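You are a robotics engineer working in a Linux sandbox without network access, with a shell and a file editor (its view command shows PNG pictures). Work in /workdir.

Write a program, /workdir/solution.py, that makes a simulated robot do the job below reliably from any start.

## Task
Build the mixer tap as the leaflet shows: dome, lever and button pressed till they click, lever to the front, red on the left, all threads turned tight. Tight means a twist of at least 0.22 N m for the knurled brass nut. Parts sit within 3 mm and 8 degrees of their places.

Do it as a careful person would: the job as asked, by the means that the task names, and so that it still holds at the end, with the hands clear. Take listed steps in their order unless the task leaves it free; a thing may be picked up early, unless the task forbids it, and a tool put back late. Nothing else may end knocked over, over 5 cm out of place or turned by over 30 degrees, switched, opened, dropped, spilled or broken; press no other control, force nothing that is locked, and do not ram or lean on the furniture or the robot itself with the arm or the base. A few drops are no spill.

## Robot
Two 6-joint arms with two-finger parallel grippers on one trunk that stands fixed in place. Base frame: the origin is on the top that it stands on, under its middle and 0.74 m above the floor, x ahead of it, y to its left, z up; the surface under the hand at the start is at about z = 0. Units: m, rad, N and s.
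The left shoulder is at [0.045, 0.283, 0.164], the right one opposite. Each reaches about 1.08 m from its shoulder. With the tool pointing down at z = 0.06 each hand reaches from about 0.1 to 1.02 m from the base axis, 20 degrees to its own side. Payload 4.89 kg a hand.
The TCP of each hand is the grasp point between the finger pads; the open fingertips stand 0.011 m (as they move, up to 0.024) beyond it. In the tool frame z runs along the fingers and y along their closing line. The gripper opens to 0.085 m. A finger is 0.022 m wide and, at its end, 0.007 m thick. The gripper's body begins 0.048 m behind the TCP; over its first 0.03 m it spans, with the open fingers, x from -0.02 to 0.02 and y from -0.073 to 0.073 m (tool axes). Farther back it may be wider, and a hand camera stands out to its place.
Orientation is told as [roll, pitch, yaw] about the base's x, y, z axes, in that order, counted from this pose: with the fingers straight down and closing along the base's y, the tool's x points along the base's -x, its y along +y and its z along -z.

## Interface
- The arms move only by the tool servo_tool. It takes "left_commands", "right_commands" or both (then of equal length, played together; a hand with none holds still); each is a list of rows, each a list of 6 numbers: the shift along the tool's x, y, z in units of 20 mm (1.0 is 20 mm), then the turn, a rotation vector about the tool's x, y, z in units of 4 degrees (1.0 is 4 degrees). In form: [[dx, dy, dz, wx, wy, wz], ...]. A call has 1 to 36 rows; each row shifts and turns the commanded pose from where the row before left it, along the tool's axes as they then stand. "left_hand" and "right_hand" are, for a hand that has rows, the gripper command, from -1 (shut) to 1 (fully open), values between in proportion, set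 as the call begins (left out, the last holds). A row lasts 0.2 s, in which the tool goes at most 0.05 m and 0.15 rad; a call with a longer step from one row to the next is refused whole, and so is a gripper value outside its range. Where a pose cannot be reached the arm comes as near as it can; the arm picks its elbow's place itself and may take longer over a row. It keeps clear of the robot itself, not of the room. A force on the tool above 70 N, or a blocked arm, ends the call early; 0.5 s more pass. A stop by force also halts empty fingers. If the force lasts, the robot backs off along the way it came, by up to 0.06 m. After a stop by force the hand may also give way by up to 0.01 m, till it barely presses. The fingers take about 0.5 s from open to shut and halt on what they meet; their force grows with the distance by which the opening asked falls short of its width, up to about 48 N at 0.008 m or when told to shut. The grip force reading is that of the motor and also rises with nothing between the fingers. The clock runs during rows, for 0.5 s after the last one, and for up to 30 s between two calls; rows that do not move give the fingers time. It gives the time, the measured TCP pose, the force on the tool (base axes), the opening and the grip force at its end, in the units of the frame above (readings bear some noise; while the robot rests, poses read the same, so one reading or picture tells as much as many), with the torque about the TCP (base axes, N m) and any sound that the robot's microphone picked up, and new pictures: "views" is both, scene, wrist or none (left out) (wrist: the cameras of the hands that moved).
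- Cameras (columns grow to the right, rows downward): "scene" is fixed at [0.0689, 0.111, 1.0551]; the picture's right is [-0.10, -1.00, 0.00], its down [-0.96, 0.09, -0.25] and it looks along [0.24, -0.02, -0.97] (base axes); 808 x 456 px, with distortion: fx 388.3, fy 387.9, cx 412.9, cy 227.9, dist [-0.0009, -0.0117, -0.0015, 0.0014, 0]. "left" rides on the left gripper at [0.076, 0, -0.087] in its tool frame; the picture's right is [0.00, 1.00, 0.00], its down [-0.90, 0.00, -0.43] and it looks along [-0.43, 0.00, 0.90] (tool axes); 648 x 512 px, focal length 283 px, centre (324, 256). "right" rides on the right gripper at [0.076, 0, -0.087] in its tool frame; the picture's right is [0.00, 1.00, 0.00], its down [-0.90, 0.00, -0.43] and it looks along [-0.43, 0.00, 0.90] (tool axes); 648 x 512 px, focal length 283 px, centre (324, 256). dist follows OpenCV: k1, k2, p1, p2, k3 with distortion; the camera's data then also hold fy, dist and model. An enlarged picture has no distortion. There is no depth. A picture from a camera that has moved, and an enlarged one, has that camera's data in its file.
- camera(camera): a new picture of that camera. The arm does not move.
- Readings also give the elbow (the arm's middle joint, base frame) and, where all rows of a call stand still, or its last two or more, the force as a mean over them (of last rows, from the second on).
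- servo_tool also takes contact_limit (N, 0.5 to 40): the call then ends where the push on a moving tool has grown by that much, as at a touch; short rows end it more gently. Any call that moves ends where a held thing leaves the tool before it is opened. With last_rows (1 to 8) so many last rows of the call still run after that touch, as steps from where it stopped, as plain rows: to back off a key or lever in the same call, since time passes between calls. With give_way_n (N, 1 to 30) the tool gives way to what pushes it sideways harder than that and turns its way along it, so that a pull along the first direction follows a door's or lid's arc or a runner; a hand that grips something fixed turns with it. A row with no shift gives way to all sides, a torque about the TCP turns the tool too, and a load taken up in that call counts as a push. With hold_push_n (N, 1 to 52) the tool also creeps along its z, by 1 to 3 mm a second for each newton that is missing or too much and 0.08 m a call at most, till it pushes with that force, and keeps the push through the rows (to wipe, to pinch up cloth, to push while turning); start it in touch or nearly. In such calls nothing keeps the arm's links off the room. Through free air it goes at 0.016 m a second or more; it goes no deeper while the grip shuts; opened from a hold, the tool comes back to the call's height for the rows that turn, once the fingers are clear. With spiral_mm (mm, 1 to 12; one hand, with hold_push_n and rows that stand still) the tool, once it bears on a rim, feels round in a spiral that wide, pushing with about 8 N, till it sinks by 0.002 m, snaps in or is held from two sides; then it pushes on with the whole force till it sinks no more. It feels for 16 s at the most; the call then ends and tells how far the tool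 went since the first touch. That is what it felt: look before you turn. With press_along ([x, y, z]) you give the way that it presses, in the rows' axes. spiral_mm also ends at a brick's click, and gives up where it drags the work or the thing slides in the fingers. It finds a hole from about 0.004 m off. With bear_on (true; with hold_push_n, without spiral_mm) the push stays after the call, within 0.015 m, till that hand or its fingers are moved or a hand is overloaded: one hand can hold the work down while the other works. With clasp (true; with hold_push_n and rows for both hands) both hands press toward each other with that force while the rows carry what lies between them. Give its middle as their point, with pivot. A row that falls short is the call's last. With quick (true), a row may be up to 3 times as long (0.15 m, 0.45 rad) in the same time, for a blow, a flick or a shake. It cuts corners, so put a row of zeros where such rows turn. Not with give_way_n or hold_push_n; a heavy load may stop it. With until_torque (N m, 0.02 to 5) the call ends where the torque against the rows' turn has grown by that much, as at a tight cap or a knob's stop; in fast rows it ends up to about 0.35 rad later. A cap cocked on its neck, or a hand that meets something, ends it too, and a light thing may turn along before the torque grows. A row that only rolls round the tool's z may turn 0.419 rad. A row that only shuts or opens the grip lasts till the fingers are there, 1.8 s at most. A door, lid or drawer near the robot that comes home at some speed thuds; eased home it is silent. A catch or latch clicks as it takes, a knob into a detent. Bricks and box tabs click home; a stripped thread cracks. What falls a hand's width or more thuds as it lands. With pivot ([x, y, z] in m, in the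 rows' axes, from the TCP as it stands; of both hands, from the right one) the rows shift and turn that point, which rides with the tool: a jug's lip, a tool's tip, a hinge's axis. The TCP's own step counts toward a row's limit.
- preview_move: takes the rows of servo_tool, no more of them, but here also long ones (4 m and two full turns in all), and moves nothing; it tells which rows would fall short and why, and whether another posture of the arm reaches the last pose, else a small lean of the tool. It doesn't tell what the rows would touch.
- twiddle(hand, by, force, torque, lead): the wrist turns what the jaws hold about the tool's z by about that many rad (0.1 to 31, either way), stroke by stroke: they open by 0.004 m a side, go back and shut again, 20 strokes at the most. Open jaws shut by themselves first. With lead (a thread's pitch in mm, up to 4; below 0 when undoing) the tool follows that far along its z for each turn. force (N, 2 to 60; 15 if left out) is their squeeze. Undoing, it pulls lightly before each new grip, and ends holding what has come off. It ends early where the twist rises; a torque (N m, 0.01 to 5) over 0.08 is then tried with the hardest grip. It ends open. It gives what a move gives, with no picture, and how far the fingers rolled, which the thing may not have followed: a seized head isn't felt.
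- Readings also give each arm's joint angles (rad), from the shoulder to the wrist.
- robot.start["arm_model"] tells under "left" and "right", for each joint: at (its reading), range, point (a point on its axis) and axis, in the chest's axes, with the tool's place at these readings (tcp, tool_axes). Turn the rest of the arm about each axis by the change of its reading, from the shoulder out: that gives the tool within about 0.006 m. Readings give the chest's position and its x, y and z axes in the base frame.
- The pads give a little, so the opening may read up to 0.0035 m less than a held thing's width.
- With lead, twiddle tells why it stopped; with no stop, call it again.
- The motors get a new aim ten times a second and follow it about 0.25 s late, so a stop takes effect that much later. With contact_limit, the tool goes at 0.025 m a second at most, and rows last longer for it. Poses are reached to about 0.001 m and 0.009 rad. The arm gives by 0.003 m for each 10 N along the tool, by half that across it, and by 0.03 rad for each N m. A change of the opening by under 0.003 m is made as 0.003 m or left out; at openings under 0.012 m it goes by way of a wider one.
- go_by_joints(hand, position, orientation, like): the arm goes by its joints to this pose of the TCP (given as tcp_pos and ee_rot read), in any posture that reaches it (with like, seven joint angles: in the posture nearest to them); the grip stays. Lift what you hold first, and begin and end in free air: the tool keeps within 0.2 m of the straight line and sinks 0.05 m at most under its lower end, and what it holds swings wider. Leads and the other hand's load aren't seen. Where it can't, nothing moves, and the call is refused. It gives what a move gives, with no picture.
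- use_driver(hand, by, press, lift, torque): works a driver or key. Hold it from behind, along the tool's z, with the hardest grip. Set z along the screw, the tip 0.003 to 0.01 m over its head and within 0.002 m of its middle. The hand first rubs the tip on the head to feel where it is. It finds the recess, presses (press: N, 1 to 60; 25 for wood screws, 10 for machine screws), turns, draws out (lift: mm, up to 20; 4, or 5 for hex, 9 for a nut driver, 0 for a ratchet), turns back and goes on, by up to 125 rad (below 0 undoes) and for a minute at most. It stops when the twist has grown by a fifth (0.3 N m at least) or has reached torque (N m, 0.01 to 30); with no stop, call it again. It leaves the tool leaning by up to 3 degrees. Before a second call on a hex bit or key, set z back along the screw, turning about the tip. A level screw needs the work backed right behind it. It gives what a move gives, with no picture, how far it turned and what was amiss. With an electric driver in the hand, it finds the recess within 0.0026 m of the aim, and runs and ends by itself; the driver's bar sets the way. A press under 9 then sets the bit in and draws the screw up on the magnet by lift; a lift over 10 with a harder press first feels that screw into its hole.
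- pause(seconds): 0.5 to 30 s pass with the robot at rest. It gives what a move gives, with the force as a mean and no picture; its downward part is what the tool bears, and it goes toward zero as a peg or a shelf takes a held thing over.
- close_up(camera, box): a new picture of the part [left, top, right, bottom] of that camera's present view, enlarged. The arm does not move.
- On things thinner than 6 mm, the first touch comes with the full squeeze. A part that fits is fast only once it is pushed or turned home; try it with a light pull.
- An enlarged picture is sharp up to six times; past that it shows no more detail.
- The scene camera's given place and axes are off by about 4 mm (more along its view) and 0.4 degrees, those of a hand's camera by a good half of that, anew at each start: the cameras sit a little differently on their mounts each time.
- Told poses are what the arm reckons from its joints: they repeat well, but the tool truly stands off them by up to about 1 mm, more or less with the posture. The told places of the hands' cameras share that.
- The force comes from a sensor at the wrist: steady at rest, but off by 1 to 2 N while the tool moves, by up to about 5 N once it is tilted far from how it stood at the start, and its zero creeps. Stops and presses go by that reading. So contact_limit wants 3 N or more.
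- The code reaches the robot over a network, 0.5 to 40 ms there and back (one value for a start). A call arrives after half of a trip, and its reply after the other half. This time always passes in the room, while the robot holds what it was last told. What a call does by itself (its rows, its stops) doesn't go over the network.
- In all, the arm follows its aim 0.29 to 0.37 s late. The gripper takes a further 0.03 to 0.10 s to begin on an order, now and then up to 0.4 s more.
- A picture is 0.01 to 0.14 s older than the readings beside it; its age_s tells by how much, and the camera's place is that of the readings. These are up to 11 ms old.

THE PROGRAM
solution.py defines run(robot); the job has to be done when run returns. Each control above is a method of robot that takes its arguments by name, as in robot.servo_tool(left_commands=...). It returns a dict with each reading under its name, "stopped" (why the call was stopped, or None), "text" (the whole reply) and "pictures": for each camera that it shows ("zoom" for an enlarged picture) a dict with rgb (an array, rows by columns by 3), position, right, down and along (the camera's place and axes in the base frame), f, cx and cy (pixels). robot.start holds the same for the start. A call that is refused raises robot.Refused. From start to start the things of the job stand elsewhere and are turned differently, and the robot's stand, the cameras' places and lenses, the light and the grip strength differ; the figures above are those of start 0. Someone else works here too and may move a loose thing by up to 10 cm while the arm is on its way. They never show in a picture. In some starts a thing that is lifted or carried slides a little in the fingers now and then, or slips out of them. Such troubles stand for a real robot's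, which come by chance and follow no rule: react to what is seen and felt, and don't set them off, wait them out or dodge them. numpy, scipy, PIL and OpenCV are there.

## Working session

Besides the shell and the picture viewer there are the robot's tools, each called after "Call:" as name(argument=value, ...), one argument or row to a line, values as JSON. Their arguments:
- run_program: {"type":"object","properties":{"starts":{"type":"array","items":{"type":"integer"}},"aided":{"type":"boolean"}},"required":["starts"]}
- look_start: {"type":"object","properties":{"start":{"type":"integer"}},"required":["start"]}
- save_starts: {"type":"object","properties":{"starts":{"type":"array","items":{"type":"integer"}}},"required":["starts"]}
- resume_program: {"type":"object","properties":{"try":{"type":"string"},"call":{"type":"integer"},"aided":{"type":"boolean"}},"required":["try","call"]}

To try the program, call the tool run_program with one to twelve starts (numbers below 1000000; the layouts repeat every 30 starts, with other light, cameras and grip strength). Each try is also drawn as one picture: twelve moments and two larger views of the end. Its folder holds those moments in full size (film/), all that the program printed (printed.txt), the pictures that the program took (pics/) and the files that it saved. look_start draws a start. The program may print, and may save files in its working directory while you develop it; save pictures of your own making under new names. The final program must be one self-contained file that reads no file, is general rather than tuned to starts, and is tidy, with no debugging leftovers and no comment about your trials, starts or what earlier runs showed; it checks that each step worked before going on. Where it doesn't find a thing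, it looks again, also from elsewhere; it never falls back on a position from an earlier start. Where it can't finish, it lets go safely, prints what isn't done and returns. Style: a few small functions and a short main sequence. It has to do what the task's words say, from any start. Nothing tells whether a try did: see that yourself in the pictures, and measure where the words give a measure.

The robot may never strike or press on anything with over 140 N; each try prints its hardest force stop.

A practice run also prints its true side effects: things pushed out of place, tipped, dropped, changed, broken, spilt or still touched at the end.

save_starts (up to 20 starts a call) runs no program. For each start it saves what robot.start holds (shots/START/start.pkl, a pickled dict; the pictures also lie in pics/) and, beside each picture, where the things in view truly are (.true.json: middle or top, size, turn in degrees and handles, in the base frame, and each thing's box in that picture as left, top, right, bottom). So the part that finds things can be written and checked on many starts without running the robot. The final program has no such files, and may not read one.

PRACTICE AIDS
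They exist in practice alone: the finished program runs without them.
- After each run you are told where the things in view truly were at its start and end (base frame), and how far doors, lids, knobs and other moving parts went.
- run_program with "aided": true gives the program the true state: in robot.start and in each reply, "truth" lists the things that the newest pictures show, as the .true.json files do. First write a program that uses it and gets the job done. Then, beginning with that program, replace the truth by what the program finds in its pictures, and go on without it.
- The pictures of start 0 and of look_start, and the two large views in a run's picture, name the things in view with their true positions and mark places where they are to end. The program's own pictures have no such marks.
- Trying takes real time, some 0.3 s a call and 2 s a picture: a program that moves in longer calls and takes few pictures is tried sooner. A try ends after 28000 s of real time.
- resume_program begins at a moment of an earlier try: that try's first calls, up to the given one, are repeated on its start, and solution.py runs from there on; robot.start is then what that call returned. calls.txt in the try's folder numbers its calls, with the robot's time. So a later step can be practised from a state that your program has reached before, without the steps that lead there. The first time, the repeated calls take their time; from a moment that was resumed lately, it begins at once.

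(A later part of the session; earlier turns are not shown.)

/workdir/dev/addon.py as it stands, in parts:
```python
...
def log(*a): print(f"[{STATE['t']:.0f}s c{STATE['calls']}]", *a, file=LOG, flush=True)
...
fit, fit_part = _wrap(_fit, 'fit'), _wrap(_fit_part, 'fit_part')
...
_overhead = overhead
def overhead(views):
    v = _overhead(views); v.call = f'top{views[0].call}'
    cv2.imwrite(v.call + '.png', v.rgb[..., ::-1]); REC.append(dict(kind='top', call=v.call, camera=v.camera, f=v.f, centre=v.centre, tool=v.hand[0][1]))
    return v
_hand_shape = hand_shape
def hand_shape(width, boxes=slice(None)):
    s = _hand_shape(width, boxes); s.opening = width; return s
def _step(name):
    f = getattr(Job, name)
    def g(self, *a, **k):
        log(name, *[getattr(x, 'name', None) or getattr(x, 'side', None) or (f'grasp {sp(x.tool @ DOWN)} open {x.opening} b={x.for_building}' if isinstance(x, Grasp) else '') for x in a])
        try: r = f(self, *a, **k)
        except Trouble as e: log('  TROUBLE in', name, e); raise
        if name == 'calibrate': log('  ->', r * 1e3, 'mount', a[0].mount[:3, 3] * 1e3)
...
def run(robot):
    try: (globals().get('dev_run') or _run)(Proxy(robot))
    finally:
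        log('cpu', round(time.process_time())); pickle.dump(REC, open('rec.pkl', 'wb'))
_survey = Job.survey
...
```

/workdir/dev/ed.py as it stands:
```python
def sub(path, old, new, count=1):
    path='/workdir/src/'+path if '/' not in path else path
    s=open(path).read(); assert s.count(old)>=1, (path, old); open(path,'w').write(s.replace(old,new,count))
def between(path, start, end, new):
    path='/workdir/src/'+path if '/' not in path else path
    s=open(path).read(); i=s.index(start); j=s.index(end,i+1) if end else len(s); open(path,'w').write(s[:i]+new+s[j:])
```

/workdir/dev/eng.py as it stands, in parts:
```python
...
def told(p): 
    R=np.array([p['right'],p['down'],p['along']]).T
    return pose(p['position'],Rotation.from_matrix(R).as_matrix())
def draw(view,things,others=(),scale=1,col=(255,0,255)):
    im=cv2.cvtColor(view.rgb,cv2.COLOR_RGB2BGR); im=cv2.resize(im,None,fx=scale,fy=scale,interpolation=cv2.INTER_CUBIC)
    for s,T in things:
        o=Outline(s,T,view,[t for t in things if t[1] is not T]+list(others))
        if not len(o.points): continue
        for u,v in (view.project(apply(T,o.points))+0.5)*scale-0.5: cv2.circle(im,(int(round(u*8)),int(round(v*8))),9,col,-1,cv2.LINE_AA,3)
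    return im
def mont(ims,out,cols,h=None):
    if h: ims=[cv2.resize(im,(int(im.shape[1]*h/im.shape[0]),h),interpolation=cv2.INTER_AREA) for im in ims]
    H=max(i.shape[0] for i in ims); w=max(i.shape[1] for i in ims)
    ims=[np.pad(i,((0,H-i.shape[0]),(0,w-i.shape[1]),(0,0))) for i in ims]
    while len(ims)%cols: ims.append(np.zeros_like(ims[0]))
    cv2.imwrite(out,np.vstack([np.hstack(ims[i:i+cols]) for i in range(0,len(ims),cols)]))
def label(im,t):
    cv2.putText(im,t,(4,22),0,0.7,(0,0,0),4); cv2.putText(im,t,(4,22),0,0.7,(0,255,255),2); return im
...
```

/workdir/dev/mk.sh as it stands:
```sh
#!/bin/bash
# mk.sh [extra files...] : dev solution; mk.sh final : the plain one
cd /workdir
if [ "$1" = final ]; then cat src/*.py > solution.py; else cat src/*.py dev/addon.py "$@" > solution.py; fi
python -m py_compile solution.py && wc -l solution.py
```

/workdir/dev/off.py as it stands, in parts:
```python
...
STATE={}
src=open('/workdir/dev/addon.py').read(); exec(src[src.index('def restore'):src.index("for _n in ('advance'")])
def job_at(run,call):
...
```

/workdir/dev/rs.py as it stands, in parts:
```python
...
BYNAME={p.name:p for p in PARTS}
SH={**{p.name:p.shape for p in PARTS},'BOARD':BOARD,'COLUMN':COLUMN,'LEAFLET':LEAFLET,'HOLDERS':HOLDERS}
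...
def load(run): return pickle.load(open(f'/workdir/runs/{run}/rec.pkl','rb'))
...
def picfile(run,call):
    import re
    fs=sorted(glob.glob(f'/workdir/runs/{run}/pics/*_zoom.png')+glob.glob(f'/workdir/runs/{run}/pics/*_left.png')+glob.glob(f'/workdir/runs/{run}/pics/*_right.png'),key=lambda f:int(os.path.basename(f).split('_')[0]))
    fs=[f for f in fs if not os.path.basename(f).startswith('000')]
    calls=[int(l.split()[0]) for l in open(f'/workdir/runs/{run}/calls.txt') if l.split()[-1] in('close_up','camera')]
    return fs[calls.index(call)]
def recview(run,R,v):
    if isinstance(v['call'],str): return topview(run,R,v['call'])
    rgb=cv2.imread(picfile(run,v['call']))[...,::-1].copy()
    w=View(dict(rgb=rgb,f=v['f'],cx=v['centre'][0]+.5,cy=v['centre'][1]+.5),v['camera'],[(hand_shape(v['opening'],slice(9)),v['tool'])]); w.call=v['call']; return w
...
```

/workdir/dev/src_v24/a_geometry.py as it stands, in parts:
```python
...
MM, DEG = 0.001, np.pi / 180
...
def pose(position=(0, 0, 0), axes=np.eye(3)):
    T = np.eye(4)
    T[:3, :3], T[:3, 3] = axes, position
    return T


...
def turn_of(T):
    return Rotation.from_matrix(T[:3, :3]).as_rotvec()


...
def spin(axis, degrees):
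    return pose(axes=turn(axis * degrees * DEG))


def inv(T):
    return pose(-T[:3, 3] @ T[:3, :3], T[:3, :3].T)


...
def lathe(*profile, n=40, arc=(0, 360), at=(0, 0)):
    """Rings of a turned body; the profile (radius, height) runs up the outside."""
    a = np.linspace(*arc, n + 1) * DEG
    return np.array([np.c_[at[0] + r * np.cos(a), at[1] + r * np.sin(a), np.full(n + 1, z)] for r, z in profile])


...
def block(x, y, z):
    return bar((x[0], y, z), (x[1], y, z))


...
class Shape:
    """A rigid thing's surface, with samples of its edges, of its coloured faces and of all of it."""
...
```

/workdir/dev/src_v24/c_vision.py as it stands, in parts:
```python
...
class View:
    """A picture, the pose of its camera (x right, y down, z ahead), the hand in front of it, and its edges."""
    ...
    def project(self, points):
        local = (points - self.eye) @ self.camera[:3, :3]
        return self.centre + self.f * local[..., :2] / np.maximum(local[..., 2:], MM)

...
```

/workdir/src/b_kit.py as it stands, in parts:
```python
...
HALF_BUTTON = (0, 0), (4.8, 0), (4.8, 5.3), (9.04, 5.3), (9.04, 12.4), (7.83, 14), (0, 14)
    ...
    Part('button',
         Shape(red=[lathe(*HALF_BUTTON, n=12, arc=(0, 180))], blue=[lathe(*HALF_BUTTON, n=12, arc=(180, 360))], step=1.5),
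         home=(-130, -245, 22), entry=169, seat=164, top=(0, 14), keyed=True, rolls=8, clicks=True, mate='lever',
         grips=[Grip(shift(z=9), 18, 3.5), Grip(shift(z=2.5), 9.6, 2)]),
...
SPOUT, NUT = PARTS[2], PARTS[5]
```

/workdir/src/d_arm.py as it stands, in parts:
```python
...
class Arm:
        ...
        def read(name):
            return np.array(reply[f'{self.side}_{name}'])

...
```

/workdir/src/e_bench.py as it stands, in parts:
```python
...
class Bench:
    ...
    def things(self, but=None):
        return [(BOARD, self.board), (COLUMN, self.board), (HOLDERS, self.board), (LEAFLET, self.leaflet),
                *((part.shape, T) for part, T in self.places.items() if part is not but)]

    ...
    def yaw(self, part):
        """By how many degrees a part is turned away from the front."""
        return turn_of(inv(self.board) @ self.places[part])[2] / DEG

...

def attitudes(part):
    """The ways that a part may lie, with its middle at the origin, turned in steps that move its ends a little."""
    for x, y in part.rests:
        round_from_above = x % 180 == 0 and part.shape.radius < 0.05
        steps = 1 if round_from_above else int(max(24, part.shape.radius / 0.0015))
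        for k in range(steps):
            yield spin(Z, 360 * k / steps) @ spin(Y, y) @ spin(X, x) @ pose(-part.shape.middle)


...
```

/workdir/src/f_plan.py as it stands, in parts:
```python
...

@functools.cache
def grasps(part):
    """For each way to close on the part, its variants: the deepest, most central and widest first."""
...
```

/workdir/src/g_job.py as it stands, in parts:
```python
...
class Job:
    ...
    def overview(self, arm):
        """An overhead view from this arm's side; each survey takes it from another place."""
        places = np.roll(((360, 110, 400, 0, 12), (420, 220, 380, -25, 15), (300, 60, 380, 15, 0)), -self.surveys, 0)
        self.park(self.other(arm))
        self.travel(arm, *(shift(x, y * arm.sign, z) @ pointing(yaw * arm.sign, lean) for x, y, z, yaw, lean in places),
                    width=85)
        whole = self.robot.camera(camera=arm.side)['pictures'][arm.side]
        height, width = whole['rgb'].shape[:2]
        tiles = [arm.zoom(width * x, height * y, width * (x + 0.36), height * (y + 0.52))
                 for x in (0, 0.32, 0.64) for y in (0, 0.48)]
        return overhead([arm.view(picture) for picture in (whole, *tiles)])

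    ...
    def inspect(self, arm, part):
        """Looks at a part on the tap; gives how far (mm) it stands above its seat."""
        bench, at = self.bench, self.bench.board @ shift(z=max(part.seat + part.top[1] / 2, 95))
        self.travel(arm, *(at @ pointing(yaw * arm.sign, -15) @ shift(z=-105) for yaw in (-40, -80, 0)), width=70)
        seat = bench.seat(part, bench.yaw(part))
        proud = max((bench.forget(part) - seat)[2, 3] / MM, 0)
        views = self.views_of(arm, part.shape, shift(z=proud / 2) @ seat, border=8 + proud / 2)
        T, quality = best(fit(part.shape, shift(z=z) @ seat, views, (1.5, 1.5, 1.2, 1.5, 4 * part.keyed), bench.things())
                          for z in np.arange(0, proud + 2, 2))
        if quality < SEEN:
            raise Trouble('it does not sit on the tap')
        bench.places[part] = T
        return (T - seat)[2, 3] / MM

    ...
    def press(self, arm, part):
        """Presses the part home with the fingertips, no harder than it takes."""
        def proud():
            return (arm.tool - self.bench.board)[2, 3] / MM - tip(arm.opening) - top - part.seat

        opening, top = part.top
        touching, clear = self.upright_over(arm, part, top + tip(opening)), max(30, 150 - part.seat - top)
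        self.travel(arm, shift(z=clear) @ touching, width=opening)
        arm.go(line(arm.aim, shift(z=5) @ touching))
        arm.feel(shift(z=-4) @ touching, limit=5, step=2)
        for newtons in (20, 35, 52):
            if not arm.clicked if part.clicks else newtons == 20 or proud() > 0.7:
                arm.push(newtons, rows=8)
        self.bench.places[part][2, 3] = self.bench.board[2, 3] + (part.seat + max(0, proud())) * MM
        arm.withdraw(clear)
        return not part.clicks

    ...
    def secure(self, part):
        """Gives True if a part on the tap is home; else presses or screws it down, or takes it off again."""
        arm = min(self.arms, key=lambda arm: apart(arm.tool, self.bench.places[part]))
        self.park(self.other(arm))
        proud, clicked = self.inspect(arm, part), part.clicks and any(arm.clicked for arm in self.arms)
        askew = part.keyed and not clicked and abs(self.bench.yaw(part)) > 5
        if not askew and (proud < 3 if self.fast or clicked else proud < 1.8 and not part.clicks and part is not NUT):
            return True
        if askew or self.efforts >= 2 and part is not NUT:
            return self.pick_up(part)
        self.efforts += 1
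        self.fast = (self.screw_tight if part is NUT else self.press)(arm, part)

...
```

Call:
run_program(
  starts=[12,13,15,16,18,24,26,28],
  aided=true,
)

```text
start 12: the program ran to its end; ended at 618 s after 375 calls; force stops 0; side effects: none; picture: runs/025_start12/film.png
truly, at the start (base frame, m): tap base ring middle [0.205, 0.105, 0.026], turned -90.0 degrees; glide ring middle [0.2, 0.225, 0.029], turned -90.0 degrees; tap spout middle [0.336, 0.135, 0.049], turned -90.0 degrees; glide ring middle [0.29, 0.225, 0.029], turned -90.0 degrees; tap cartridge middle [0.161, -0.063, 0.046], turned -1.0 degrees; knurled brass nut middle [0.3, -0.18, 0.026], turned -90.0 degrees; tap dome middle [0.395, -0.18, 0.032], turned -90.0 degrees; tap lever middle [0.354, -0.285, 0.038], turned -90.0 degrees; hot and cold button middle [0.205, -0.275, 0.029], turned -90.0 degrees; tap leaflet middle [0.574, -0.113, 0.133], turned -85.0 degrees; tap body middle [0.335, -0.03, 0.072], turned -90.0 degrees; tap kit board middle [0.29, -0.03, 0.023], turned -90.0 degrees
truly, at the end (base frame, m): tap base ring middle [0.335, -0.03, 0.058], turned -89.0 degrees; glide ring middle [0.335, -0.03, 0.113], turned -90.0 degrees; tap spout middle [0.268, -0.031, 0.1], turned -90.0 degrees; glide ring middle [0.335, -0.03, 0.065], turned -90.0 degrees; tap dome middle [0.335, -0.03, 0.129], turned -90.0 degrees; tap lever middle [0.299, -0.031, 0.163], turned -88.0 degrees; hot and cold button middle [0.335, -0.03, 0.171], turned -89.0 degrees; tap leaflet middle [0.574, -0.113, 0.133], turned -85.0 degrees; tap body middle [0.335, -0.03, 0.072], turned -90.0 degrees
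The tap is built.

start 13: the program did not end by itself; ended at 642 s after 394 calls; force stops 0; side effects: none; picture: runs/025_start13/film.png
truly, at the start (base frame, m): tap base ring middle [0.205, 0.155, 0.026], turned -90.0 degrees; glide ring middle [0.2, 0.275, 0.029], turned -90.0 degrees; tap spout middle [0.336, 0.185, 0.049], turned -90.0 degrees; glide ring middle [0.29, 0.275, 0.029], turned -90.0 degrees; tap cartridge middle [0.086, -0.14, 0.018], turned 87.0 degrees; knurled brass nut middle [0.3, -0.13, 0.026], turned -90.0 degrees; tap dome middle [0.395, -0.13, 0.032], turned -90.0 degrees; tap lever middle [0.354, -0.235, 0.038], turned -90.0 degrees; hot and cold button middle [0.205, -0.225, 0.029], turned -90.0 degrees; tap leaflet middle [0.554, -0.042, 0.133], turned -90.0 degrees; tap body middle [0.335, 0.02, 0.072], turned -90.0 degrees; tap kit board middle [0.29, 0.02, 0.023], turned -90.0 degrees
truly, at the end (base frame, m): tap base ring middle [0.335, 0.02, 0.058], turned -91.0 degrees; tap spout middle [0.269, 0.02, 0.1], turned -90.0 degrees; tap dome middle [0.335, 0.02, 0.129], turned -90.0 degrees; tap lever middle [0.299, 0.019, 0.163], turned -90.0 degrees; hot and cold button middle [0.335, 0.02, 0.171], turned -90.0 degrees; tap body middle [0.335, 0.02, 0.072], turned -90.0 degrees; tap kit board middle [0.29, 0.02, 0.023], turned -90.0 degrees; tap leaflet middle [0.554, -0.042, 0.133], turned -90.0 degrees

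start 15: the program ran to its end; ended at 743 s after 441 calls; force stops 0; side effects: none; picture: runs/025_start15/film.png
truly, at the start (base frame, m): tap base ring middle [0.255, 0.155, 0.026], turned -90.0 degrees; glide ring middle [0.25, 0.275, 0.029], turned -90.0 degrees; tap spout middle [0.386, 0.185, 0.049], turned -90.0 degrees; glide ring middle [0.34, 0.275, 0.029], turned -90.0 degrees; tap cartridge middle [0.48, -0.337, 0.017], turned -3.0 degrees; knurled brass nut middle [0.35, -0.13, 0.026], turned -90.0 degrees; tap dome middle [0.445, -0.13, 0.032], turned -90.0 degrees; tap lever middle [0.404, -0.235, 0.038], turned -90.0 degrees; hot and cold button middle [0.255, -0.225, 0.029], turned -90.0 degrees; tap leaflet middle [0.651, 0.11, 0.133], turned -89.0 degrees; tap body middle [0.385, 0.02, 0.072], turned -90.0 degrees; tap kit board middle [0.34, 0.02, 0.023], turned -90.0 degrees
truly, at the end (base frame, m): tap base ring middle [0.386, 0.02, 0.058], turned -89.0 degrees; glide ring middle [0.385, 0.02, 0.113], turned -90.0 degrees; tap spout middle [0.319, 0.02, 0.1], turned -90.0 degrees; glide ring middle [0.386, 0.02, 0.065], turned -89.0 degrees; tap dome middle [0.385, 0.02, 0.129], turned -90.0 degrees; tap lever middle [0.349, 0.02, 0.163], turned -89.0 degrees; hot and cold button middle [0.385, 0.02, 0.171], turned -90.0 degrees; tap leaflet middle [0.651, 0.11, 0.133], turned -89.0 degrees; tap body middle [0.385, 0.02, 0.072], turned -90.0 degrees
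The tap is built.

start 16: the program ran to its end; ended at 654 s after 397 calls; force stops 0; side effects: none; picture: runs/025_start16/film.png
truly, at the start (base frame, m): tap base ring middle [0.205, 0.155, 0.026], turned -90.0 degrees; glide ring middle [0.2, 0.275, 0.029], turned -90.0 degrees; tap spout middle [0.336, 0.185, 0.049], turned -90.0 degrees; tap cartridge middle [0.079, -0.16, 0.017], turned 90.0 degrees; knurled brass nut middle [0.3, -0.13, 0.026], turned -90.0 degrees; tap dome middle [0.395, -0.13, 0.032], turned -90.0 degrees; tap lever middle [0.354, -0.235, 0.038], turned -90.0 degrees; hot and cold button middle [0.205, -0.225, 0.029], turned -90.0 degrees; tap leaflet middle [0.589, 0.008, 0.133], turned -85.0 degrees; tap body middle [0.335, 0.02, 0.072], turned -90.0 degrees
truly, at the end (base frame, m): tap base ring middle [0.336, 0.02, 0.058], turned -90.0 degrees; glide ring middle [0.335, 0.02, 0.113], turned -93.0 degrees; tap spout middle [0.269, 0.02, 0.101], turned -90.0 degrees; glide ring middle [0.335, 0.02, 0.065], turned -91.0 degrees; tap dome middle [0.335, 0.02, 0.129], turned -90.0 degrees; tap lever middle [0.299, 0.019, 0.163], turned -90.0 degrees; hot and cold button middle [0.335, 0.02, 0.171], turned -90.0 degrees; tap leaflet middle [0.589, 0.008, 0.133], turned -85.0 degrees
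cartridge: it lies differently than it seemed
The tap is built.

start 18: the program ran to its end; ended at 677 s after 389 calls; force stops 0; side effects: none; picture: runs/025_start18/film.png
truly, at the start (base frame, m): tap base ring middle [0.205, 0.205, 0.026], turned -90.0 degrees; glide ring middle [0.2, 0.325, 0.029], turned -90.0 degrees; tap spout middle [0.393, 0.318, 0.049], turned 7.0 degrees; glide ring middle [0.29, 0.325, 0.029], turned -90.0 degrees; tap cartridge middle [0.141, 0.051, 0.046], turned -98.0 degrees; knurled brass nut middle [0.3, -0.08, 0.026], turned -90.0 degrees; tap dome middle [0.395, -0.08, 0.032], turned -90.0 degrees; tap lever middle [0.354, -0.185, 0.038], turned -90.0 degrees; hot and cold button middle [0.205, -0.175, 0.029], turned -90.0 degrees; tap leaflet middle [0.59, 0.128, 0.133], turned -92.0 degrees; tap body middle [0.335, 0.07, 0.072], turned -90.0 degrees; tap kit board middle [0.29, 0.07, 0.023], turned -90.0 degrees
truly, at the end (base frame, m): tap base ring middle [0.335, 0.07, 0.058], turned -90.0 degrees; glide ring middle [0.335, 0.07, 0.113], turned -90.0 degrees; tap spout middle [0.269, 0.069, 0.101], turned -89.0 degrees; glide ring middle [0.335, 0.07, 0.065], turned -91.0 degrees; tap dome middle [0.335, 0.07, 0.129], turned -90.0 degrees; tap lever middle [0.299, 0.07, 0.163], turned -90.0 degrees; hot and cold button middle [0.335, 0.07, 0.171], turned -90.0 degrees; tap leaflet middle [0.59, 0.128, 0.133], turned -92.0 degrees; tap body middle [0.335, 0.07, 0.072], turned -90.0 degrees
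upper glide ring: it lies differently than it seemed
The tap is built.

start 24: the program ran to its end; ended at 663 s after 379 calls; force stops 0; side effects: none; picture: runs/025_start24/film.png
truly, at the start (base frame, m): tap base ring middle [0.205, 0.105, 0.026], turned -90.0 degrees; glide ring middle [0.2, 0.225, 0.029], turned -90.0 degrees; tap spout middle [0.425, 0.195, 0.032], turned 27.0 degrees; glide ring middle [0.29, 0.225, 0.029], turned -90.0 degrees; tap cartridge middle [0.211, -0.1, 0.046], turned 13.0 degrees; knurled brass nut middle [0.3, -0.18, 0.026], turned -90.0 degrees; tap dome middle [0.395, -0.18, 0.032], turned -90.0 degrees; tap lever middle [0.354, -0.285, 0.038], turned -90.0 degrees; hot and cold button middle [0.205, -0.275, 0.029], turned -90.0 degrees; tap leaflet middle [0.6, -0.088, 0.133], turned -88.0 degrees; tap body middle [0.335, -0.03, 0.072], turned -90.0 degrees
truly, at the end (base frame, m): tap base ring middle [0.335, -0.03, 0.058], turned -91.0 degrees; glide ring middle [0.335, -0.03, 0.113], turned -90.0 degrees; tap spout middle [0.268, -0.03, 0.101], turned -90.0 degrees; glide ring middle [0.335, -0.03, 0.065], turned -97.0 degrees; tap dome middle [0.335, -0.03, 0.129], turned -90.0 degrees; tap lever middle [0.299, -0.03, 0.163], turned -91.0 degrees; hot and cold button middle [0.335, -0.031, 0.172], turned -82.0 degrees; tap leaflet middle [0.6, -0.088, 0.133], turned -88.0 degrees; tap body middle [0.335, -0.03, 0.072], turned -90.0 degrees
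The tap is built.

start 26: the program ran to its end; ended at 652 s after 396 calls; force stops 0; side effects: none; picture: runs/025_start26/film.png
truly, at the start (base frame, m): tap base ring middle [0.205, 0.155, 0.026], turned -90.0 degrees; glide ring middle [0.2, 0.275, 0.029], turned -90.0 degrees; tap spout middle [0.336, 0.185, 0.049], turned -90.0 degrees; glide ring middle [0.29, 0.275, 0.029], turned -90.0 degrees; tap cartridge middle [0.081, 0.055, 0.018], turned 88.0 degrees; knurled brass nut middle [0.3, -0.13, 0.026], turned -90.0 degrees; tap dome middle [0.395, -0.13, 0.032], turned -90.0 degrees; tap lever middle [0.354, -0.235, 0.038], turned -90.0 degrees; hot and cold button middle [0.205, -0.225, 0.029], turned -90.0 degrees; tap leaflet middle [0.605, -0.102, 0.133], turned -87.0 degrees; tap body middle [0.335, 0.02, 0.072], turned -90.0 degrees
truly, at the end (base frame, m): tap base ring middle [0.335, 0.02, 0.058], turned -90.0 degrees; glide ring middle [0.335, 0.02, 0.113], turned -88.0 degrees; tap spout middle [0.268, 0.02, 0.101], turned -91.0 degrees; glide ring middle [0.335, 0.02, 0.065], turned -90.0 degrees; tap dome middle [0.335, 0.02, 0.129], turned -90.0 degrees; tap lever middle [0.298, 0.019, 0.163], turned -88.0 degrees; hot and cold button middle [0.335, 0.02, 0.171], turned -88.0 degrees; tap leaflet middle [0.605, -0.102, 0.133], turned -87.0 degrees
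The tap is built.

start 28: the program ran to its end; ended at 686 s after 397 calls; force stops 0; side effects: none; picture: runs/025_start28/film.png
truly, at the start (base frame, m): tap base ring middle [0.205, 0.105, 0.026], turned -90.0 degrees; glide ring middle [0.2, 0.225, 0.029], turned -90.0 degrees; tap spout middle [0.378, 0.252, 0.032], turned 173.0 degrees; glide ring middle [0.29, 0.225, 0.029], turned -90.0 degrees; knurled brass nut middle [0.3, -0.18, 0.026], turned -90.0 degrees; tap dome middle [0.395, -0.18, 0.032], turned -90.0 degrees; tap lever middle [0.354, -0.285, 0.038], turned -90.0 degrees; hot and cold button middle [0.205, -0.275, 0.029], turned -90.0 degrees; tap leaflet middle [0.579, 0.049, 0.133], turned -89.0 degrees; tap body middle [0.335, -0.03, 0.072], turned -90.0 degrees
truly, at the end (base frame, m): tap base ring middle [0.335, -0.03, 0.058], turned -90.0 degrees; glide ring middle [0.335, -0.03, 0.113], turned -90.0 degrees; tap spout middle [0.269, -0.03, 0.1], turned -90.0 degrees; glide ring middle [0.335, -0.03, 0.065], turned -89.0 degrees; tap dome middle [0.335, -0.03, 0.129], turned -90.0 degrees; tap lever middle [0.299, -0.03, 0.163], turned -89.0 degrees; hot and cold button middle [0.335, -0.03, 0.171], turned -89.0 degrees; tap leaflet middle [0.579, 0.049, 0.133], turned -89.0 degrees; tap body middle [0.335, -0.03, 0.072], turned -90.0 degrees
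The tap is built.
```

```bash
cd /workdir; cat runs/025_start13/printed.txt | tail -12; for s in 13 12 15; do awk '/SWING/{f=1} f' runs/025_start$s/log.txt | cut -c1-190 | head -24; done; grep -h "cpu" runs/025_*/log.txt; grep "button" runs/025_start24/log.txt | tail -16 | cut -c1-200
```

```text
[570s c336] SWING -20
[570s c336] swing_to_front spout
[582s c341]     servo_tool {'contact_limit': 8} [209.6  20.4 136.9] F [0.6, 0.2, 0.3] w 39.9 []
[586s c343]     servo_tool {'contact_limit': 25} [217.4  63.6 136.8] F [-0.7, -1.3, 0.4] w 20.6 []
[588s c345] check_spout
[588s c345] survey
[599s c365]   fit spout q=0.67  d=[-1.   -1.11 -0.36] dr=[-0.   -0.   -0.17] mid [272.06  41.94 100.12] yaw -20.6 tilt 0.0 TRUE [273.  43. 100.] yaw -20 tilt 1 pics ['top348', 'top359']
[599s c365]   fit spout q=0.67  d=[-0.87 -1.16 -0.39] dr=[-0.   -0.   -5.13] mid [272.18  41.84 100.09] yaw -20.6 tilt 0.0 TRUE [273.  43. 100.] yaw -20 tilt 1 pics ['top348', 'top359']
[599s c365] swing_to_front spout
[626s c370]     servo_tool {'contact_limit': 8} [218.   63.5 136.8] F [0.4, 0.5, 0.8] w 39.9 []
[629s c372]     servo_tool {'contact_limit': 25} [209.6  20.8 137.2] F [1.1, 1.7, 0.8] w 20.6 []
[631s c374] survey
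[642s c394]   fit spout q=0.74  d=[ 0.18 -0.15 -1.47] dr=[-0.  -0.  -0.1] mid [269.01  20.29  99.  ] yaw -0.6 tilt 0.0 TRUE [269.  20. 100.] yaw 0 tilt 1 pics ['top377', 'top388']
[533s c315] SWING 9
[533s c315] swing_to_front spout
[545s c320]     servo_tool {'contact_limit': 8} [210.  -34.3 136.9] F [-0.4, 0.0, 0.5] w 40.0 []
[548s c322]     servo_tool {'contact_limit': 25} [211.3 -50.1 137.3] F [0.5, 0.8, 0.0] w 20.9 []
[550s c324] check_spout
[550s c324] survey
[561s c344]   fit spout q=0.54  d=[ 1.5  -0.41  0.75] dr=[-0.    0.    2.55] mid [271.16 -39.31 101.76] yaw 7.9 tilt 0.0 TRUE [269. -41. 100.] yaw 9 tilt 2 pics ['top327', 'top338']
[561s c344]   fit spout q=0.66  d=[ 1.39 -0.46  0.66] dr=[-0.   -0.   -0.38] mid [271.42 -41.71 101.66] yaw 10.0 tilt 0.0 TRUE [269. -41. 100.] yaw 9 tilt 2 pics ['top327', 'top338']
[561s c344] swing_to_front spout
[585s c349]     servo_tool {'contact_limit': 8} [211.7 -52.4 138.1] F [0.1, 0.4, 0.0] w 40.0 []
[588s c351]     servo_tool {'contact_limit': 25} [209.5 -31.  138.3] F [-2.8, -1.8, 0.7] w 20.9 []
[590s c353] survey
[601s c373]   fit spout q=0.62  d=[ 1.36 -1.14 -1.27] dr=[ 0.   -0.   -0.22] mid [270.39 -31.11  99.74] yaw 0.1 tilt 0.0 TRUE [268. -31. 100.] yaw 0 tilt 1 pics ['top356', 'top367']
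[601s c373] finish
[618s c375] cpu 123
[655s c381] SWING 9
[655s c381] swing_to_front spout
[667s c386]     servo_tool {'contact_limit': 8} [261.5  21.4 138.5] F [-0.6, 0.0, 0.8] w 40.3 []
[670s c388]     servo_tool {'contact_limit': 25} [262.    2.  137.7] F [-1.2, 1.5, 3.6] w 20.9 []
[673s c390] check_spout
[673s c390] survey
[684s c410]   fit spout q=0.59  d=[-0.03 -0.55  0.18] dr=[-0.   -0.    2.34] mid [320.33  11.47 100.9 ] yaw 7.0 tilt 0.0 TRUE [320.  11. 100.] yaw 8 tilt 2 pics ['top393', 'top404']
[684s c410]   fit spout q=0.65  d=[ 0.02 -0.32 -0.13] dr=[ 0.   -0.   -1.18] mid [320.61  10.01 100.58] yaw 8.5 tilt 0.0 TRUE [320.  11. 100.] yaw 8 tilt 2 pics ['top393', 'top404']
[684s c410] swing_to_front spout
[709s c415]     servo_tool {'contact_limit': 8} [262.2   1.  137. ] F [-0.5, -0.4, 0.5] w 39.6 []
[712s c417]     servo_tool {'contact_limit': 25} [260.9  20.  137.3] F [-1.8, -2.4, 0.7] w 20.9 []
[714s c419] survey
[725s c439]   fit spout q=0.71  d=[ 1.05  0.45 -0.45] dr=[ 0.   -0.    0.68] mid [320.91  20.12 100.27] yaw 0.4 tilt 0.0 TRUE [319.  20. 100.] yaw 0 tilt 1 pics ['top422', 'top433']
[725s c439] finish
[743s c441] cpu 114
[618s c375] cpu 123
[743s c441] cpu 114
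[654s c397] cpu 112
[677s c389] cpu 143
[663s c379] cpu 134
[652s c396] cpu 110
[686s c397] cpu 139
[75s c57]   fit button q=0.63  d=[-0.11  2.97 -1.52] dr=[-0.4   0.33  0.02] mid [ 207.25 -272.91   27.44] yaw 0.5 tilt 0.5 TRUE [ 205. -275.   29.] yaw 0 tilt 0 pics ['top40', 'top51']
[534s c295] pick_up button
[540s c298]   fit button q=1.01  d=[-2.12  0.64  0.12] dr=[ 0.01  0.14 -0.75] mid [ 205.21 -275.28   29.08] yaw -0.3 tilt 0.1 TRUE [ 205. -275.   29.] yaw 0 tilt 0 pics [298]
[540s c298] take right button  
[551s c306]   fit button q=0.82 INHAND d=[-0.3   0.24  0.62] dr=[ 0.16 -0.5   0.84] at [-1.4  -0.1  31.27] pics [306]
[551s c306]   fit button q=0.83 INHAND d=[-0.31  0.16  0.64] dr=[-0.01 -0.75 -7.49] at [-1.41 -0.18 31.29] pics [306]
[569s c316] inspect right button
[572s c319]   fit button q=0.82  d=[ 0.83 -0.52  0.83] dr=[ 0.36 -0.24  0.69] mid [335.72 -30.05 171.79] yaw 0.5 tilt 0.4 TRUE [335. -31. 172.] yaw 8 tilt 0 pics [319]
[572s c319]   fit button q=0.83  d=[ 0.79 -0.55 -1.12] dr=[ 0.3  -0.19  0.6 ] mid [335.68 -30.08 171.84] yaw 0.4 tilt 0.4 TRUE [335. -31. 172.] yaw 8 tilt 0 pics [319]
```

```bash
cd /workdir; ls -la runs/025_start13 | grep -v "top" ; tail -3 runs/025_start13/calls.txt; free -m; cat /sys/fs/cgroup/memory.max /sys/fs/cgroup/memory.events /sys/fs/cgroup/memory.peak 2>/dev/null; dmesg 2>/dev/null | tail -5; df -h /workdir | tail -1; du -sh runs; grep -n "c3[01][0-9]\]" runs/025_start24/log.txt | grep servo | cut -c1-220
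```

```text
total 8280
drwxr-xr-x  4 agent agent    4096 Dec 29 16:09 .
drwxr-xr-x 51 agent agent    4096 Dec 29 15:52 ..
-rw-r--r--  1 agent agent    8827 Jan  1  1970 calls.txt
drwxr-xr-x  2 agent agent    4096 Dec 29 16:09 film
-rw-r--r--  1 agent agent 1527279 Jan  1  1970 film.png
-rw-r--r--  1 agent agent   25240 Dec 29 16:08 log.txt
drwxr-xr-x  2 agent agent   12288 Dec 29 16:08 pics
-rw-r--r--  1 agent agent       0 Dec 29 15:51 printed.txt
-rw-r--r--  1 agent agent  369526 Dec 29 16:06 snaps.pkl
-rw-r--r--  1 agent agent   82258 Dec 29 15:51 solution.py
392 641.8 s close_up
393 641.8 s close_up
394 641.8 s close_up
               total        used        free      shared  buff/cache   available
Mem:            3984         356        3497          13         355        3627
Swap:              0           0           0
/dev/vda        252G  3.9G   78G   5% /
2.3G	runs
206:[545s c301]     servo_tool {'contact_limit': 8} [ 207.6 -270.6   52. ] F [-0.1, 1.1, 0.7] w 30.4 []
212:[559s c312]     servo_tool {'contact_limit': 7} [337.2 -24.6 198.4] F [-0.5, 0.3, 1.3] w 17.6 ["stopped in row 6 (right hand): the force on the tool changed by as much as was asked; the commanded pose now lies on the
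213:[566s c313]     servo_tool {'hold_push_n': 10, 'spiral_mm': 3} [337.6 -25.8 195.7] F [-0.4, 2.4, 2.2] w 17.6 ['the right tool went since the first touch: [0.0002, -0.0012, -0.0023]', 'stopped in row 6 (right hand): i
214:[568s c315]     servo_tool {} [337.6 -25.8 195.7] F [-0.5, 1.1, 0.8] w 26.4 ['heard: snap']
```

```bash
cd /workdir; cat > /tmp/e.py <<'E'
exec(open('/workdir/dev/ed.py').read())
sub('b_kit.py',"""         Shape(red=[lathe(*HALF_BUTTON, n=12, arc=(0, 180))], blue=[lathe(*HALF_BUTTON, n=12, arc=(180, 360))], step=1.5),
""","""         Shape(block((-7.8, 7.8), (-0.01, 0.01), (14, 14.02)), step=1.5,     # the line between its colours
               red=[lathe(*HALF_BUTTON, n=12, arc=(0, 180))], blue=[lathe(*HALF_BUTTON, n=12, arc=(180, 360))]),
""")
sub('/workdir/dev/addon.py',"log('cpu', round(time.process_time()));","log('cpu', round(time.process_time()), 'rss', __import__('resource').getrusage(0).ru_maxrss // 1024);")
E
python /tmp/e.py; cat > /tmp/t.py <<'E'
exec(open('/workdir/dev/rs.py').read())
ims=[]
for run in ['025_start24','025_start12','025_start15','025_start18','025_start26','025_start28']:
    R=load(run)
    for r in R:
        if r.get('name')=='button' and r['kind'] in('fit','fit_part') and not isinstance(r['views'][0]['call'],str):
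            vs=[recview(run,R,v) for v in r['views']]; o=[(SH[n],U) for n,U in r['others'] if n in SH]
            out=[]
            for d in (0,5,-5):
                g=r['guess']@spin(Z,d)
                T,q=(fit_part(BYNAME['button'],g,vs,r['spread'],o,r['effort']) if r['kind']=='fit_part' else fit(SH['button'],g,vs,r['spread'],o,r['effort']))
                out.append(f"{turn_of(inv(r['guess'])@T)[2]/DEG:.1f}/{q:.2f}")
            t=[x for x in r['truth'] if 'button' in x['name']]
            print(run,vs[0].call,r['spread'][-1],f"guess yaw {turn_of(r['guess'])[2]/DEG:.1f} old {turn_of(inv(r['guess'])@r['T'])[2]/DEG:.1f}/{r['q']:.2f} new",out,t and t[0]['yaw']+90)
            if run in('025_start24','025_start12') and (not ims or last!=vs[0].call): ims.append(label(draw(vs[0],[(SH['button'],T)],o),str(vs[0].call))); last=vs[0].call
mont(ims,'/tmp/m.png',3,330)
E
python /tmp/t.py
```

```text
025_start24 298 5 guess yaw 0.5 old -0.8/1.01 new ['-0.6/1.02', '-0.6/1.05', '-0.7/1.04'] 0.0
025_start24 306 2 guess yaw -8.8 old 0.8/0.82 new ['0.6/0.86', '0.7/0.88', '0.5/0.87'] 1.0
025_start24 306 14 guess yaw -8.8 old -7.5/0.83 new ['0.6/0.86', '0.6/0.87', '0.6/0.87'] 1.0
025_start24 319 4 guess yaw -0.2 old 0.7/0.82 new ['8.3/0.91', '8.3/0.91', '-0.1/0.70'] 8.0
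025_start24 319 4 guess yaw -0.2 old 0.6/0.83 new ['8.2/0.91', '8.3/0.91', '0.4/0.70'] 8.0
025_start12 285 5 guess yaw 0.3 old -0.4/0.84 new ['-0.4/0.87', '-0.4/0.87', '-0.4/0.87'] 0.0
025_start12 293 2 guess yaw -8.9 old -0.2/0.85 new ['-0.4/0.90', '-0.2/0.91', '-0.5/0.90'] 0.0
025_start12 293 14 guess yaw -8.9 old -5.7/0.83 new ['-0.4/0.90', '-0.5/0.90', '-0.4/0.90'] 0.0
025_start12 305 4 guess yaw 1.2 old 0.0/0.87 new ['0.0/0.86', '0.1/0.86', '0.0/0.86'] 1.0
025_start12 305 4 guess yaw 1.2 old 0.1/0.87 new ['0.1/0.86', '0.1/0.86', '0.0/0.86'] 1.0
025_start12 315 4 guess yaw 1.3 old 0.1/0.88 new ['-0.0/0.88', '-0.0/0.88', '-0.0/0.88'] 1.0
025_start12 315 4 guess yaw 1.3 old 0.1/0.88 new ['-0.1/0.88', '-0.0/0.88', '-0.1/0.88'] 1.0
025_start15 351 5 guess yaw -0.3 old 0.1/1.00 new ['-0.0/1.01', '-0.0/1.01', '-0.0/1.01'] 0.0
025_start15 359 2 guess yaw -0.3 old 0.3/0.84 new ['-0.1/0.89', '-0.0/0.89', '-0.2/0.90'] 0.0
025_start15 359 14 guess yaw -0.3 old 0.3/0.84 new ['-0.1/0.91', '-0.1/0.91', '-0.1/0.91'] 0.0
025_start15 371 4 guess yaw 0.6 old -0.3/0.85 new ['-0.4/0.85', '-0.5/0.85', '-0.5/0.85'] 0.0
025_start15 371 4 guess yaw 0.6 old -0.3/0.85 new ['-0.5/0.85', '-0.4/0.85', '-0.5/0.85'] 0.0
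025_start15 381 4 guess yaw 0.3 old -0.1/0.85 new ['-0.2/0.83', '-0.2/0.83', '-0.2/0.83'] 0.0
025_start15 381 4 guess yaw 0.3 old 0.0/0.82 new ['-0.2/0.83', '-0.2/0.83', '-0.2/0.83'] 0.0
025_start18 297 5 guess yaw 0.1 old 0.1/0.96 new ['-0.1/0.99', '-0.1/0.99', '-0.1/0.98'] 0.0
025_start18 305 2 guess yaw -0.2 old -0.4/0.77 new ['-0.6/0.80', '-0.6/0.81', '-0.7/0.80'] 0.0
025_start18 305 14 guess yaw -0.2 old -0.5/0.78 new ['-0.7/0.81', '-0.7/0.79', '-0.7/0.80'] 0.0
025_start18 318 4 guess yaw 0.2 old -0.0/0.87 new ['-0.1/0.86', '-0.0/0.86', '-0.1/0.86'] 0.0
025_start18 318 4 guess yaw 0.2 old -0.0/0.87 new ['-0.1/0.86', '-0.0/0.86', '-0.1/0.86'] 0.0
025_start18 329 4 guess yaw 0.1 old 0.2/0.86 new ['0.0/0.84', '0.0/0.84', '0.0/0.84'] 0.0
025_start18 329 4 guess yaw 0.1 old 0.2/0.86 new ['0.0/0.84', '0.0/0.84', '0.0/0.84'] 0.0
025_start26 306 5 guess yaw 0.1 old -0.4/0.97 new ['-0.1/0.99', '-0.0/0.99', '-0.1/0.99'] 0.0
025_start26 314 2 guess yaw 0.2 old -0.2/0.79 new ['-0.3/0.84', '-0.2/0.84', '-0.3/0.85'] 0.0
025_start26 314 14 guess yaw 0.2 old -0.2/0.79 new ['-0.2/0.85', '-0.2/0.85', '-0.3/0.85'] 0.0
025_start26 326 4 guess yaw 1.5 old 0.7/0.81 new ['0.5/0.83', '0.5/0.83', '0.5/0.83'] 2.0
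025_start26 326 4 guess yaw 1.5 old -3.4/0.77 new ['0.5/0.83', '0.5/0.83', '0.5/0.83'] 2.0
025_start26 336 4 guess yaw 2.3 old 0.2/0.79 new ['-0.1/0.80', '-0.1/0.80', '-0.1/0.80'] 2.0
025_start26 336 4 guess yaw 2.3 old 0.2/0.78 new ['-0.1/0.81', '-0.1/0.81', '-0.1/0.80'] 2.0
025_start28 305 5 guess yaw 0.0 old -0.0/1.03 new ['-0.1/1.09', '-0.1/1.09', '-0.1/1.09'] 0.0
025_start28 313 2 guess yaw -4.5 old 0.5/0.83 new ['0.4/0.89', '0.5/0.89', '0.3/0.89'] 1.0
025_start28 313 14 guess yaw -4.5 old 0.7/0.84 new ['0.2/0.89', '0.4/0.89', '-0.1/0.85'] 1.0
025_start28 326 4 guess yaw 1.7 old -0.2/0.88 new ['-0.4/0.88', '-0.3/0.88', '-0.4/0.88'] 1.0
025_start28 326 4 guess yaw 1.7 old -0.2/0.88 new ['-0.4/0.88', '-0.3/0.88', '-0.4/0.88'] 1.0
025_start28 337 4 guess yaw 1.5 old 0.0/0.88 new ['-0.2/0.87', '-0.2/0.87', '-0.2/0.87'] 1.0
025_start28 337 4 guess yaw 1.5 old 0.0/0.88 new ['-0.2/0.87', '-0.2/0.87', '-0.2/0.87'] 1.0
```

View /tmp/m.png

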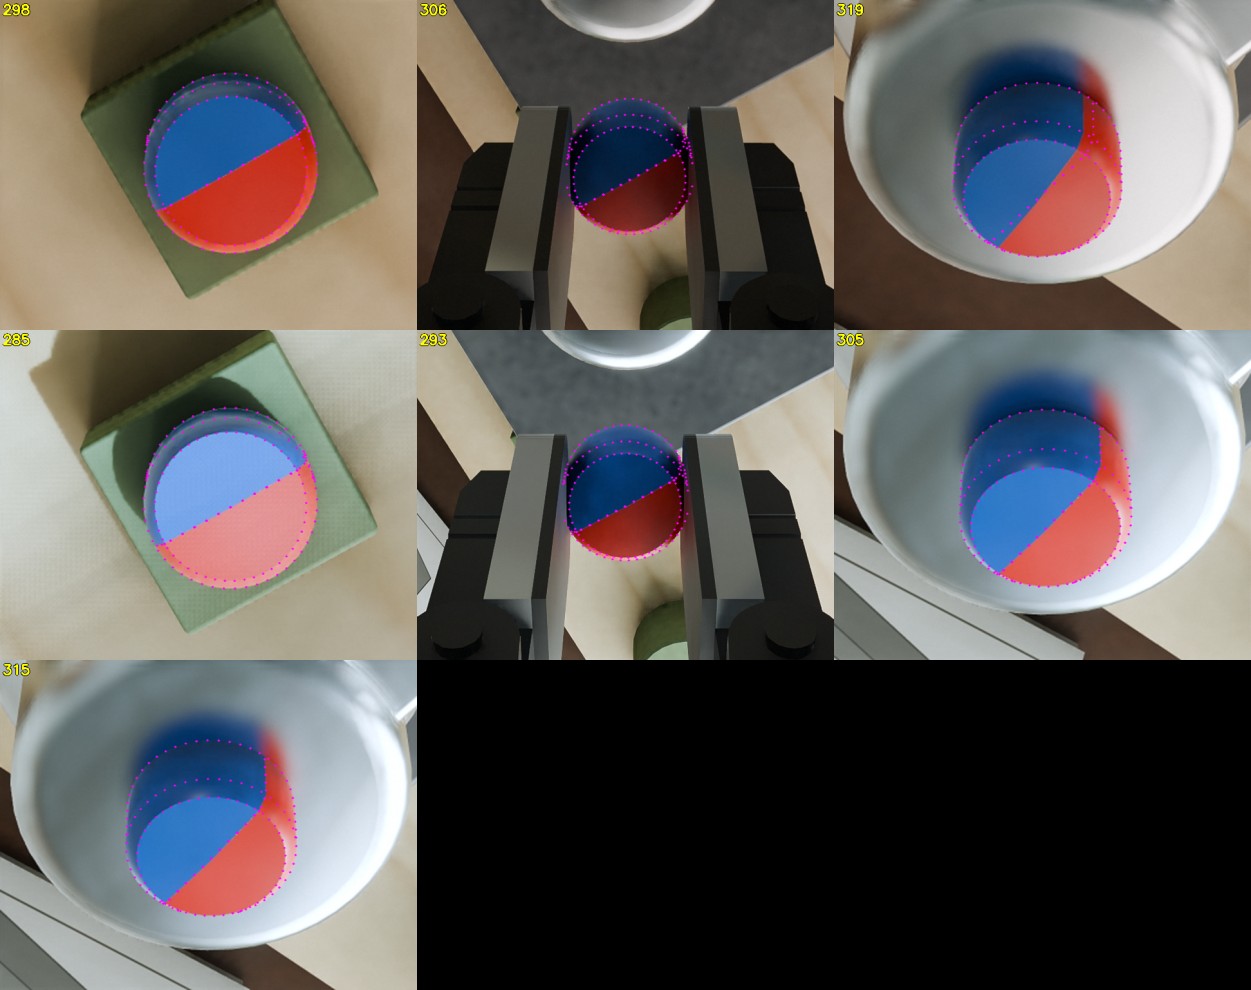

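```bash
cd /workdir; head -5 dev/eng.py; sed -i "s#exec(open('/workdir/dev/rs.py').read());#exec(open('/workdir/dev/rs.py').read()); exec(open('/workdir/src/f_plan.py').read());#" /tmp/t.py; python /tmp/t.py
```

```text
import pickle,sys,time,glob,json
for f in sorted(glob.glob('/workdir/src/[a-e]_*.py')): exec(open(f).read())
np.set_printoptions(suppress=True,linewidth=200,precision=2)
def told(p): 
    R=np.array([p['right'],p['down'],p['along']]).T
import 105 103
load 105 103
grasps 213 214
(512, 648, 3)
7 views 351 352
overhead 543 490
tops 543 443
fit 543 448
search 555 447
```

```bash
cd /workdir; cat > /tmp/e.py <<'E'
exec(open('/workdir/dev/ed.py').read())
between('e_bench.py',"def overhead(views):","def attitudes",'''def overhead(views):
    """The table as from straight above, 1 mm a pixel, pieced from views with the same eye."""
    left, top, height, rgb = -0.15, 0.7, 0.03, np.zeros((1400, 1000, 3), np.uint8)
    pixels = np.float32([(300, 500), (700, 500), (700, 900), (300, 900)])
    ground = np.c_[(left, top) + pixels * (MM, -MM), [height] * 4]
    for view in views:
        warp = cv2.getPerspectiveTransform(np.float32(view.project(ground)), pixels)
        cv2.warpPerspective(view.rgb, warp, rgb.shape[1::-1], rgb, borderMode=cv2.BORDER_TRANSPARENT)
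    x, y, z = (view.eye - (left, top, height)) / MM
    return View(dict(rgb=rgb, f=z, cx=x + 0.5, cy=0.5 - y), pose(view.eye, np.diag([1, -1, -1])), view.hand)


''')
sub('g_job.py',"overhead([arm.view(picture) for picture in (whole, *tiles)])","overhead(arm.view(picture) for picture in (whole, *tiles))")
sub('f_plan.py',"@functools.cache\ndef grasps","@functools.lru_cache(1)\ndef grasps")
sub('/workdir/dev/addon.py',"v.call = f'top{views[0].call}'","v.call = f\"top{STATE['calls'] - 6}\"")
sub('g_job.py',"views, (1.5, 1.5, 1.2, 1.5, 4 * part.keyed), bench.things())","views, (1.5, 1.5, 1.2, 1.5, 12 * part.keyed), bench.things())")
sub('g_job.py',"            if not arm.clicked if part.clicks else newtons == 20 or proud() > 0.7:","            if newtons == 20 or (not arm.clicked if part.clicks else proud() > 0.7):")
between('g_job.py',"        proud, clicked = self.inspect(arm, part)","        if askew or self.efforts >= 2",'''        proud, clicked = self.inspect(arm, part), part.clicks and any(arm.clicked for arm in self.arms)
        askew = part.keyed and abs(self.bench.yaw(part)) > (7.5 if clicked else 5)
        fast = self.fast or clicked and self.efforts
        if not askew and (proud < 3 if fast else proud < 1.8 and not part.clicks and part is not NUT):
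            return True
''')
E
python /tmp/e.py; sed -i 's/^vs=\[recview.*$//; s/o=overhead(vs); rss(.overhead.); del o,vs//' /tmp/t.py; python /tmp/t.py; cat > /tmp/t2.py <<'E'
exec(open('/workdir/dev/rs.py').read())
run='025_start24'; R=load(run)
r=next(r for r in R if r['kind']=='top'); c=int(r['call'][3:]); print(c)
vs=[]
for k in range(7):
    f=picfile(run,c+k); j=json.load(open(f[:-4]+'.json')); rgb=cv2.imread(f)[...,::-1].copy()
    if k==0: print(j.keys())
    vs.append(View(dict(rgb=rgb,f=j['f'],cx=j['cx'],cy=j['cy']),told(j),[]))
new=overhead(vs).rgb
exec(open('/workdir/dev/src_v24/e_bench.py').read()); old=overhead(vs).rgb
print(np.abs(new.astype(int)-old)[old.any(2)].mean(), (new.any(2)!=old.any(2)).mean())
E
python /tmp/t2.py
```

```text
import 104 102
load 104 103
grasps 138 127
(512, 648, 3)
tops 355 355
fit 357 357
search 457 397
40
dict_keys(['position', 'right', 'down', 'along', 'f', 'cx', 'cy', 'age_s'])
0.0677605667094256 0.005127142857142857
```

```bash
cd /workdir; dev/mk.sh dev/x_drop.py
```

```text
1588 solution.py
```

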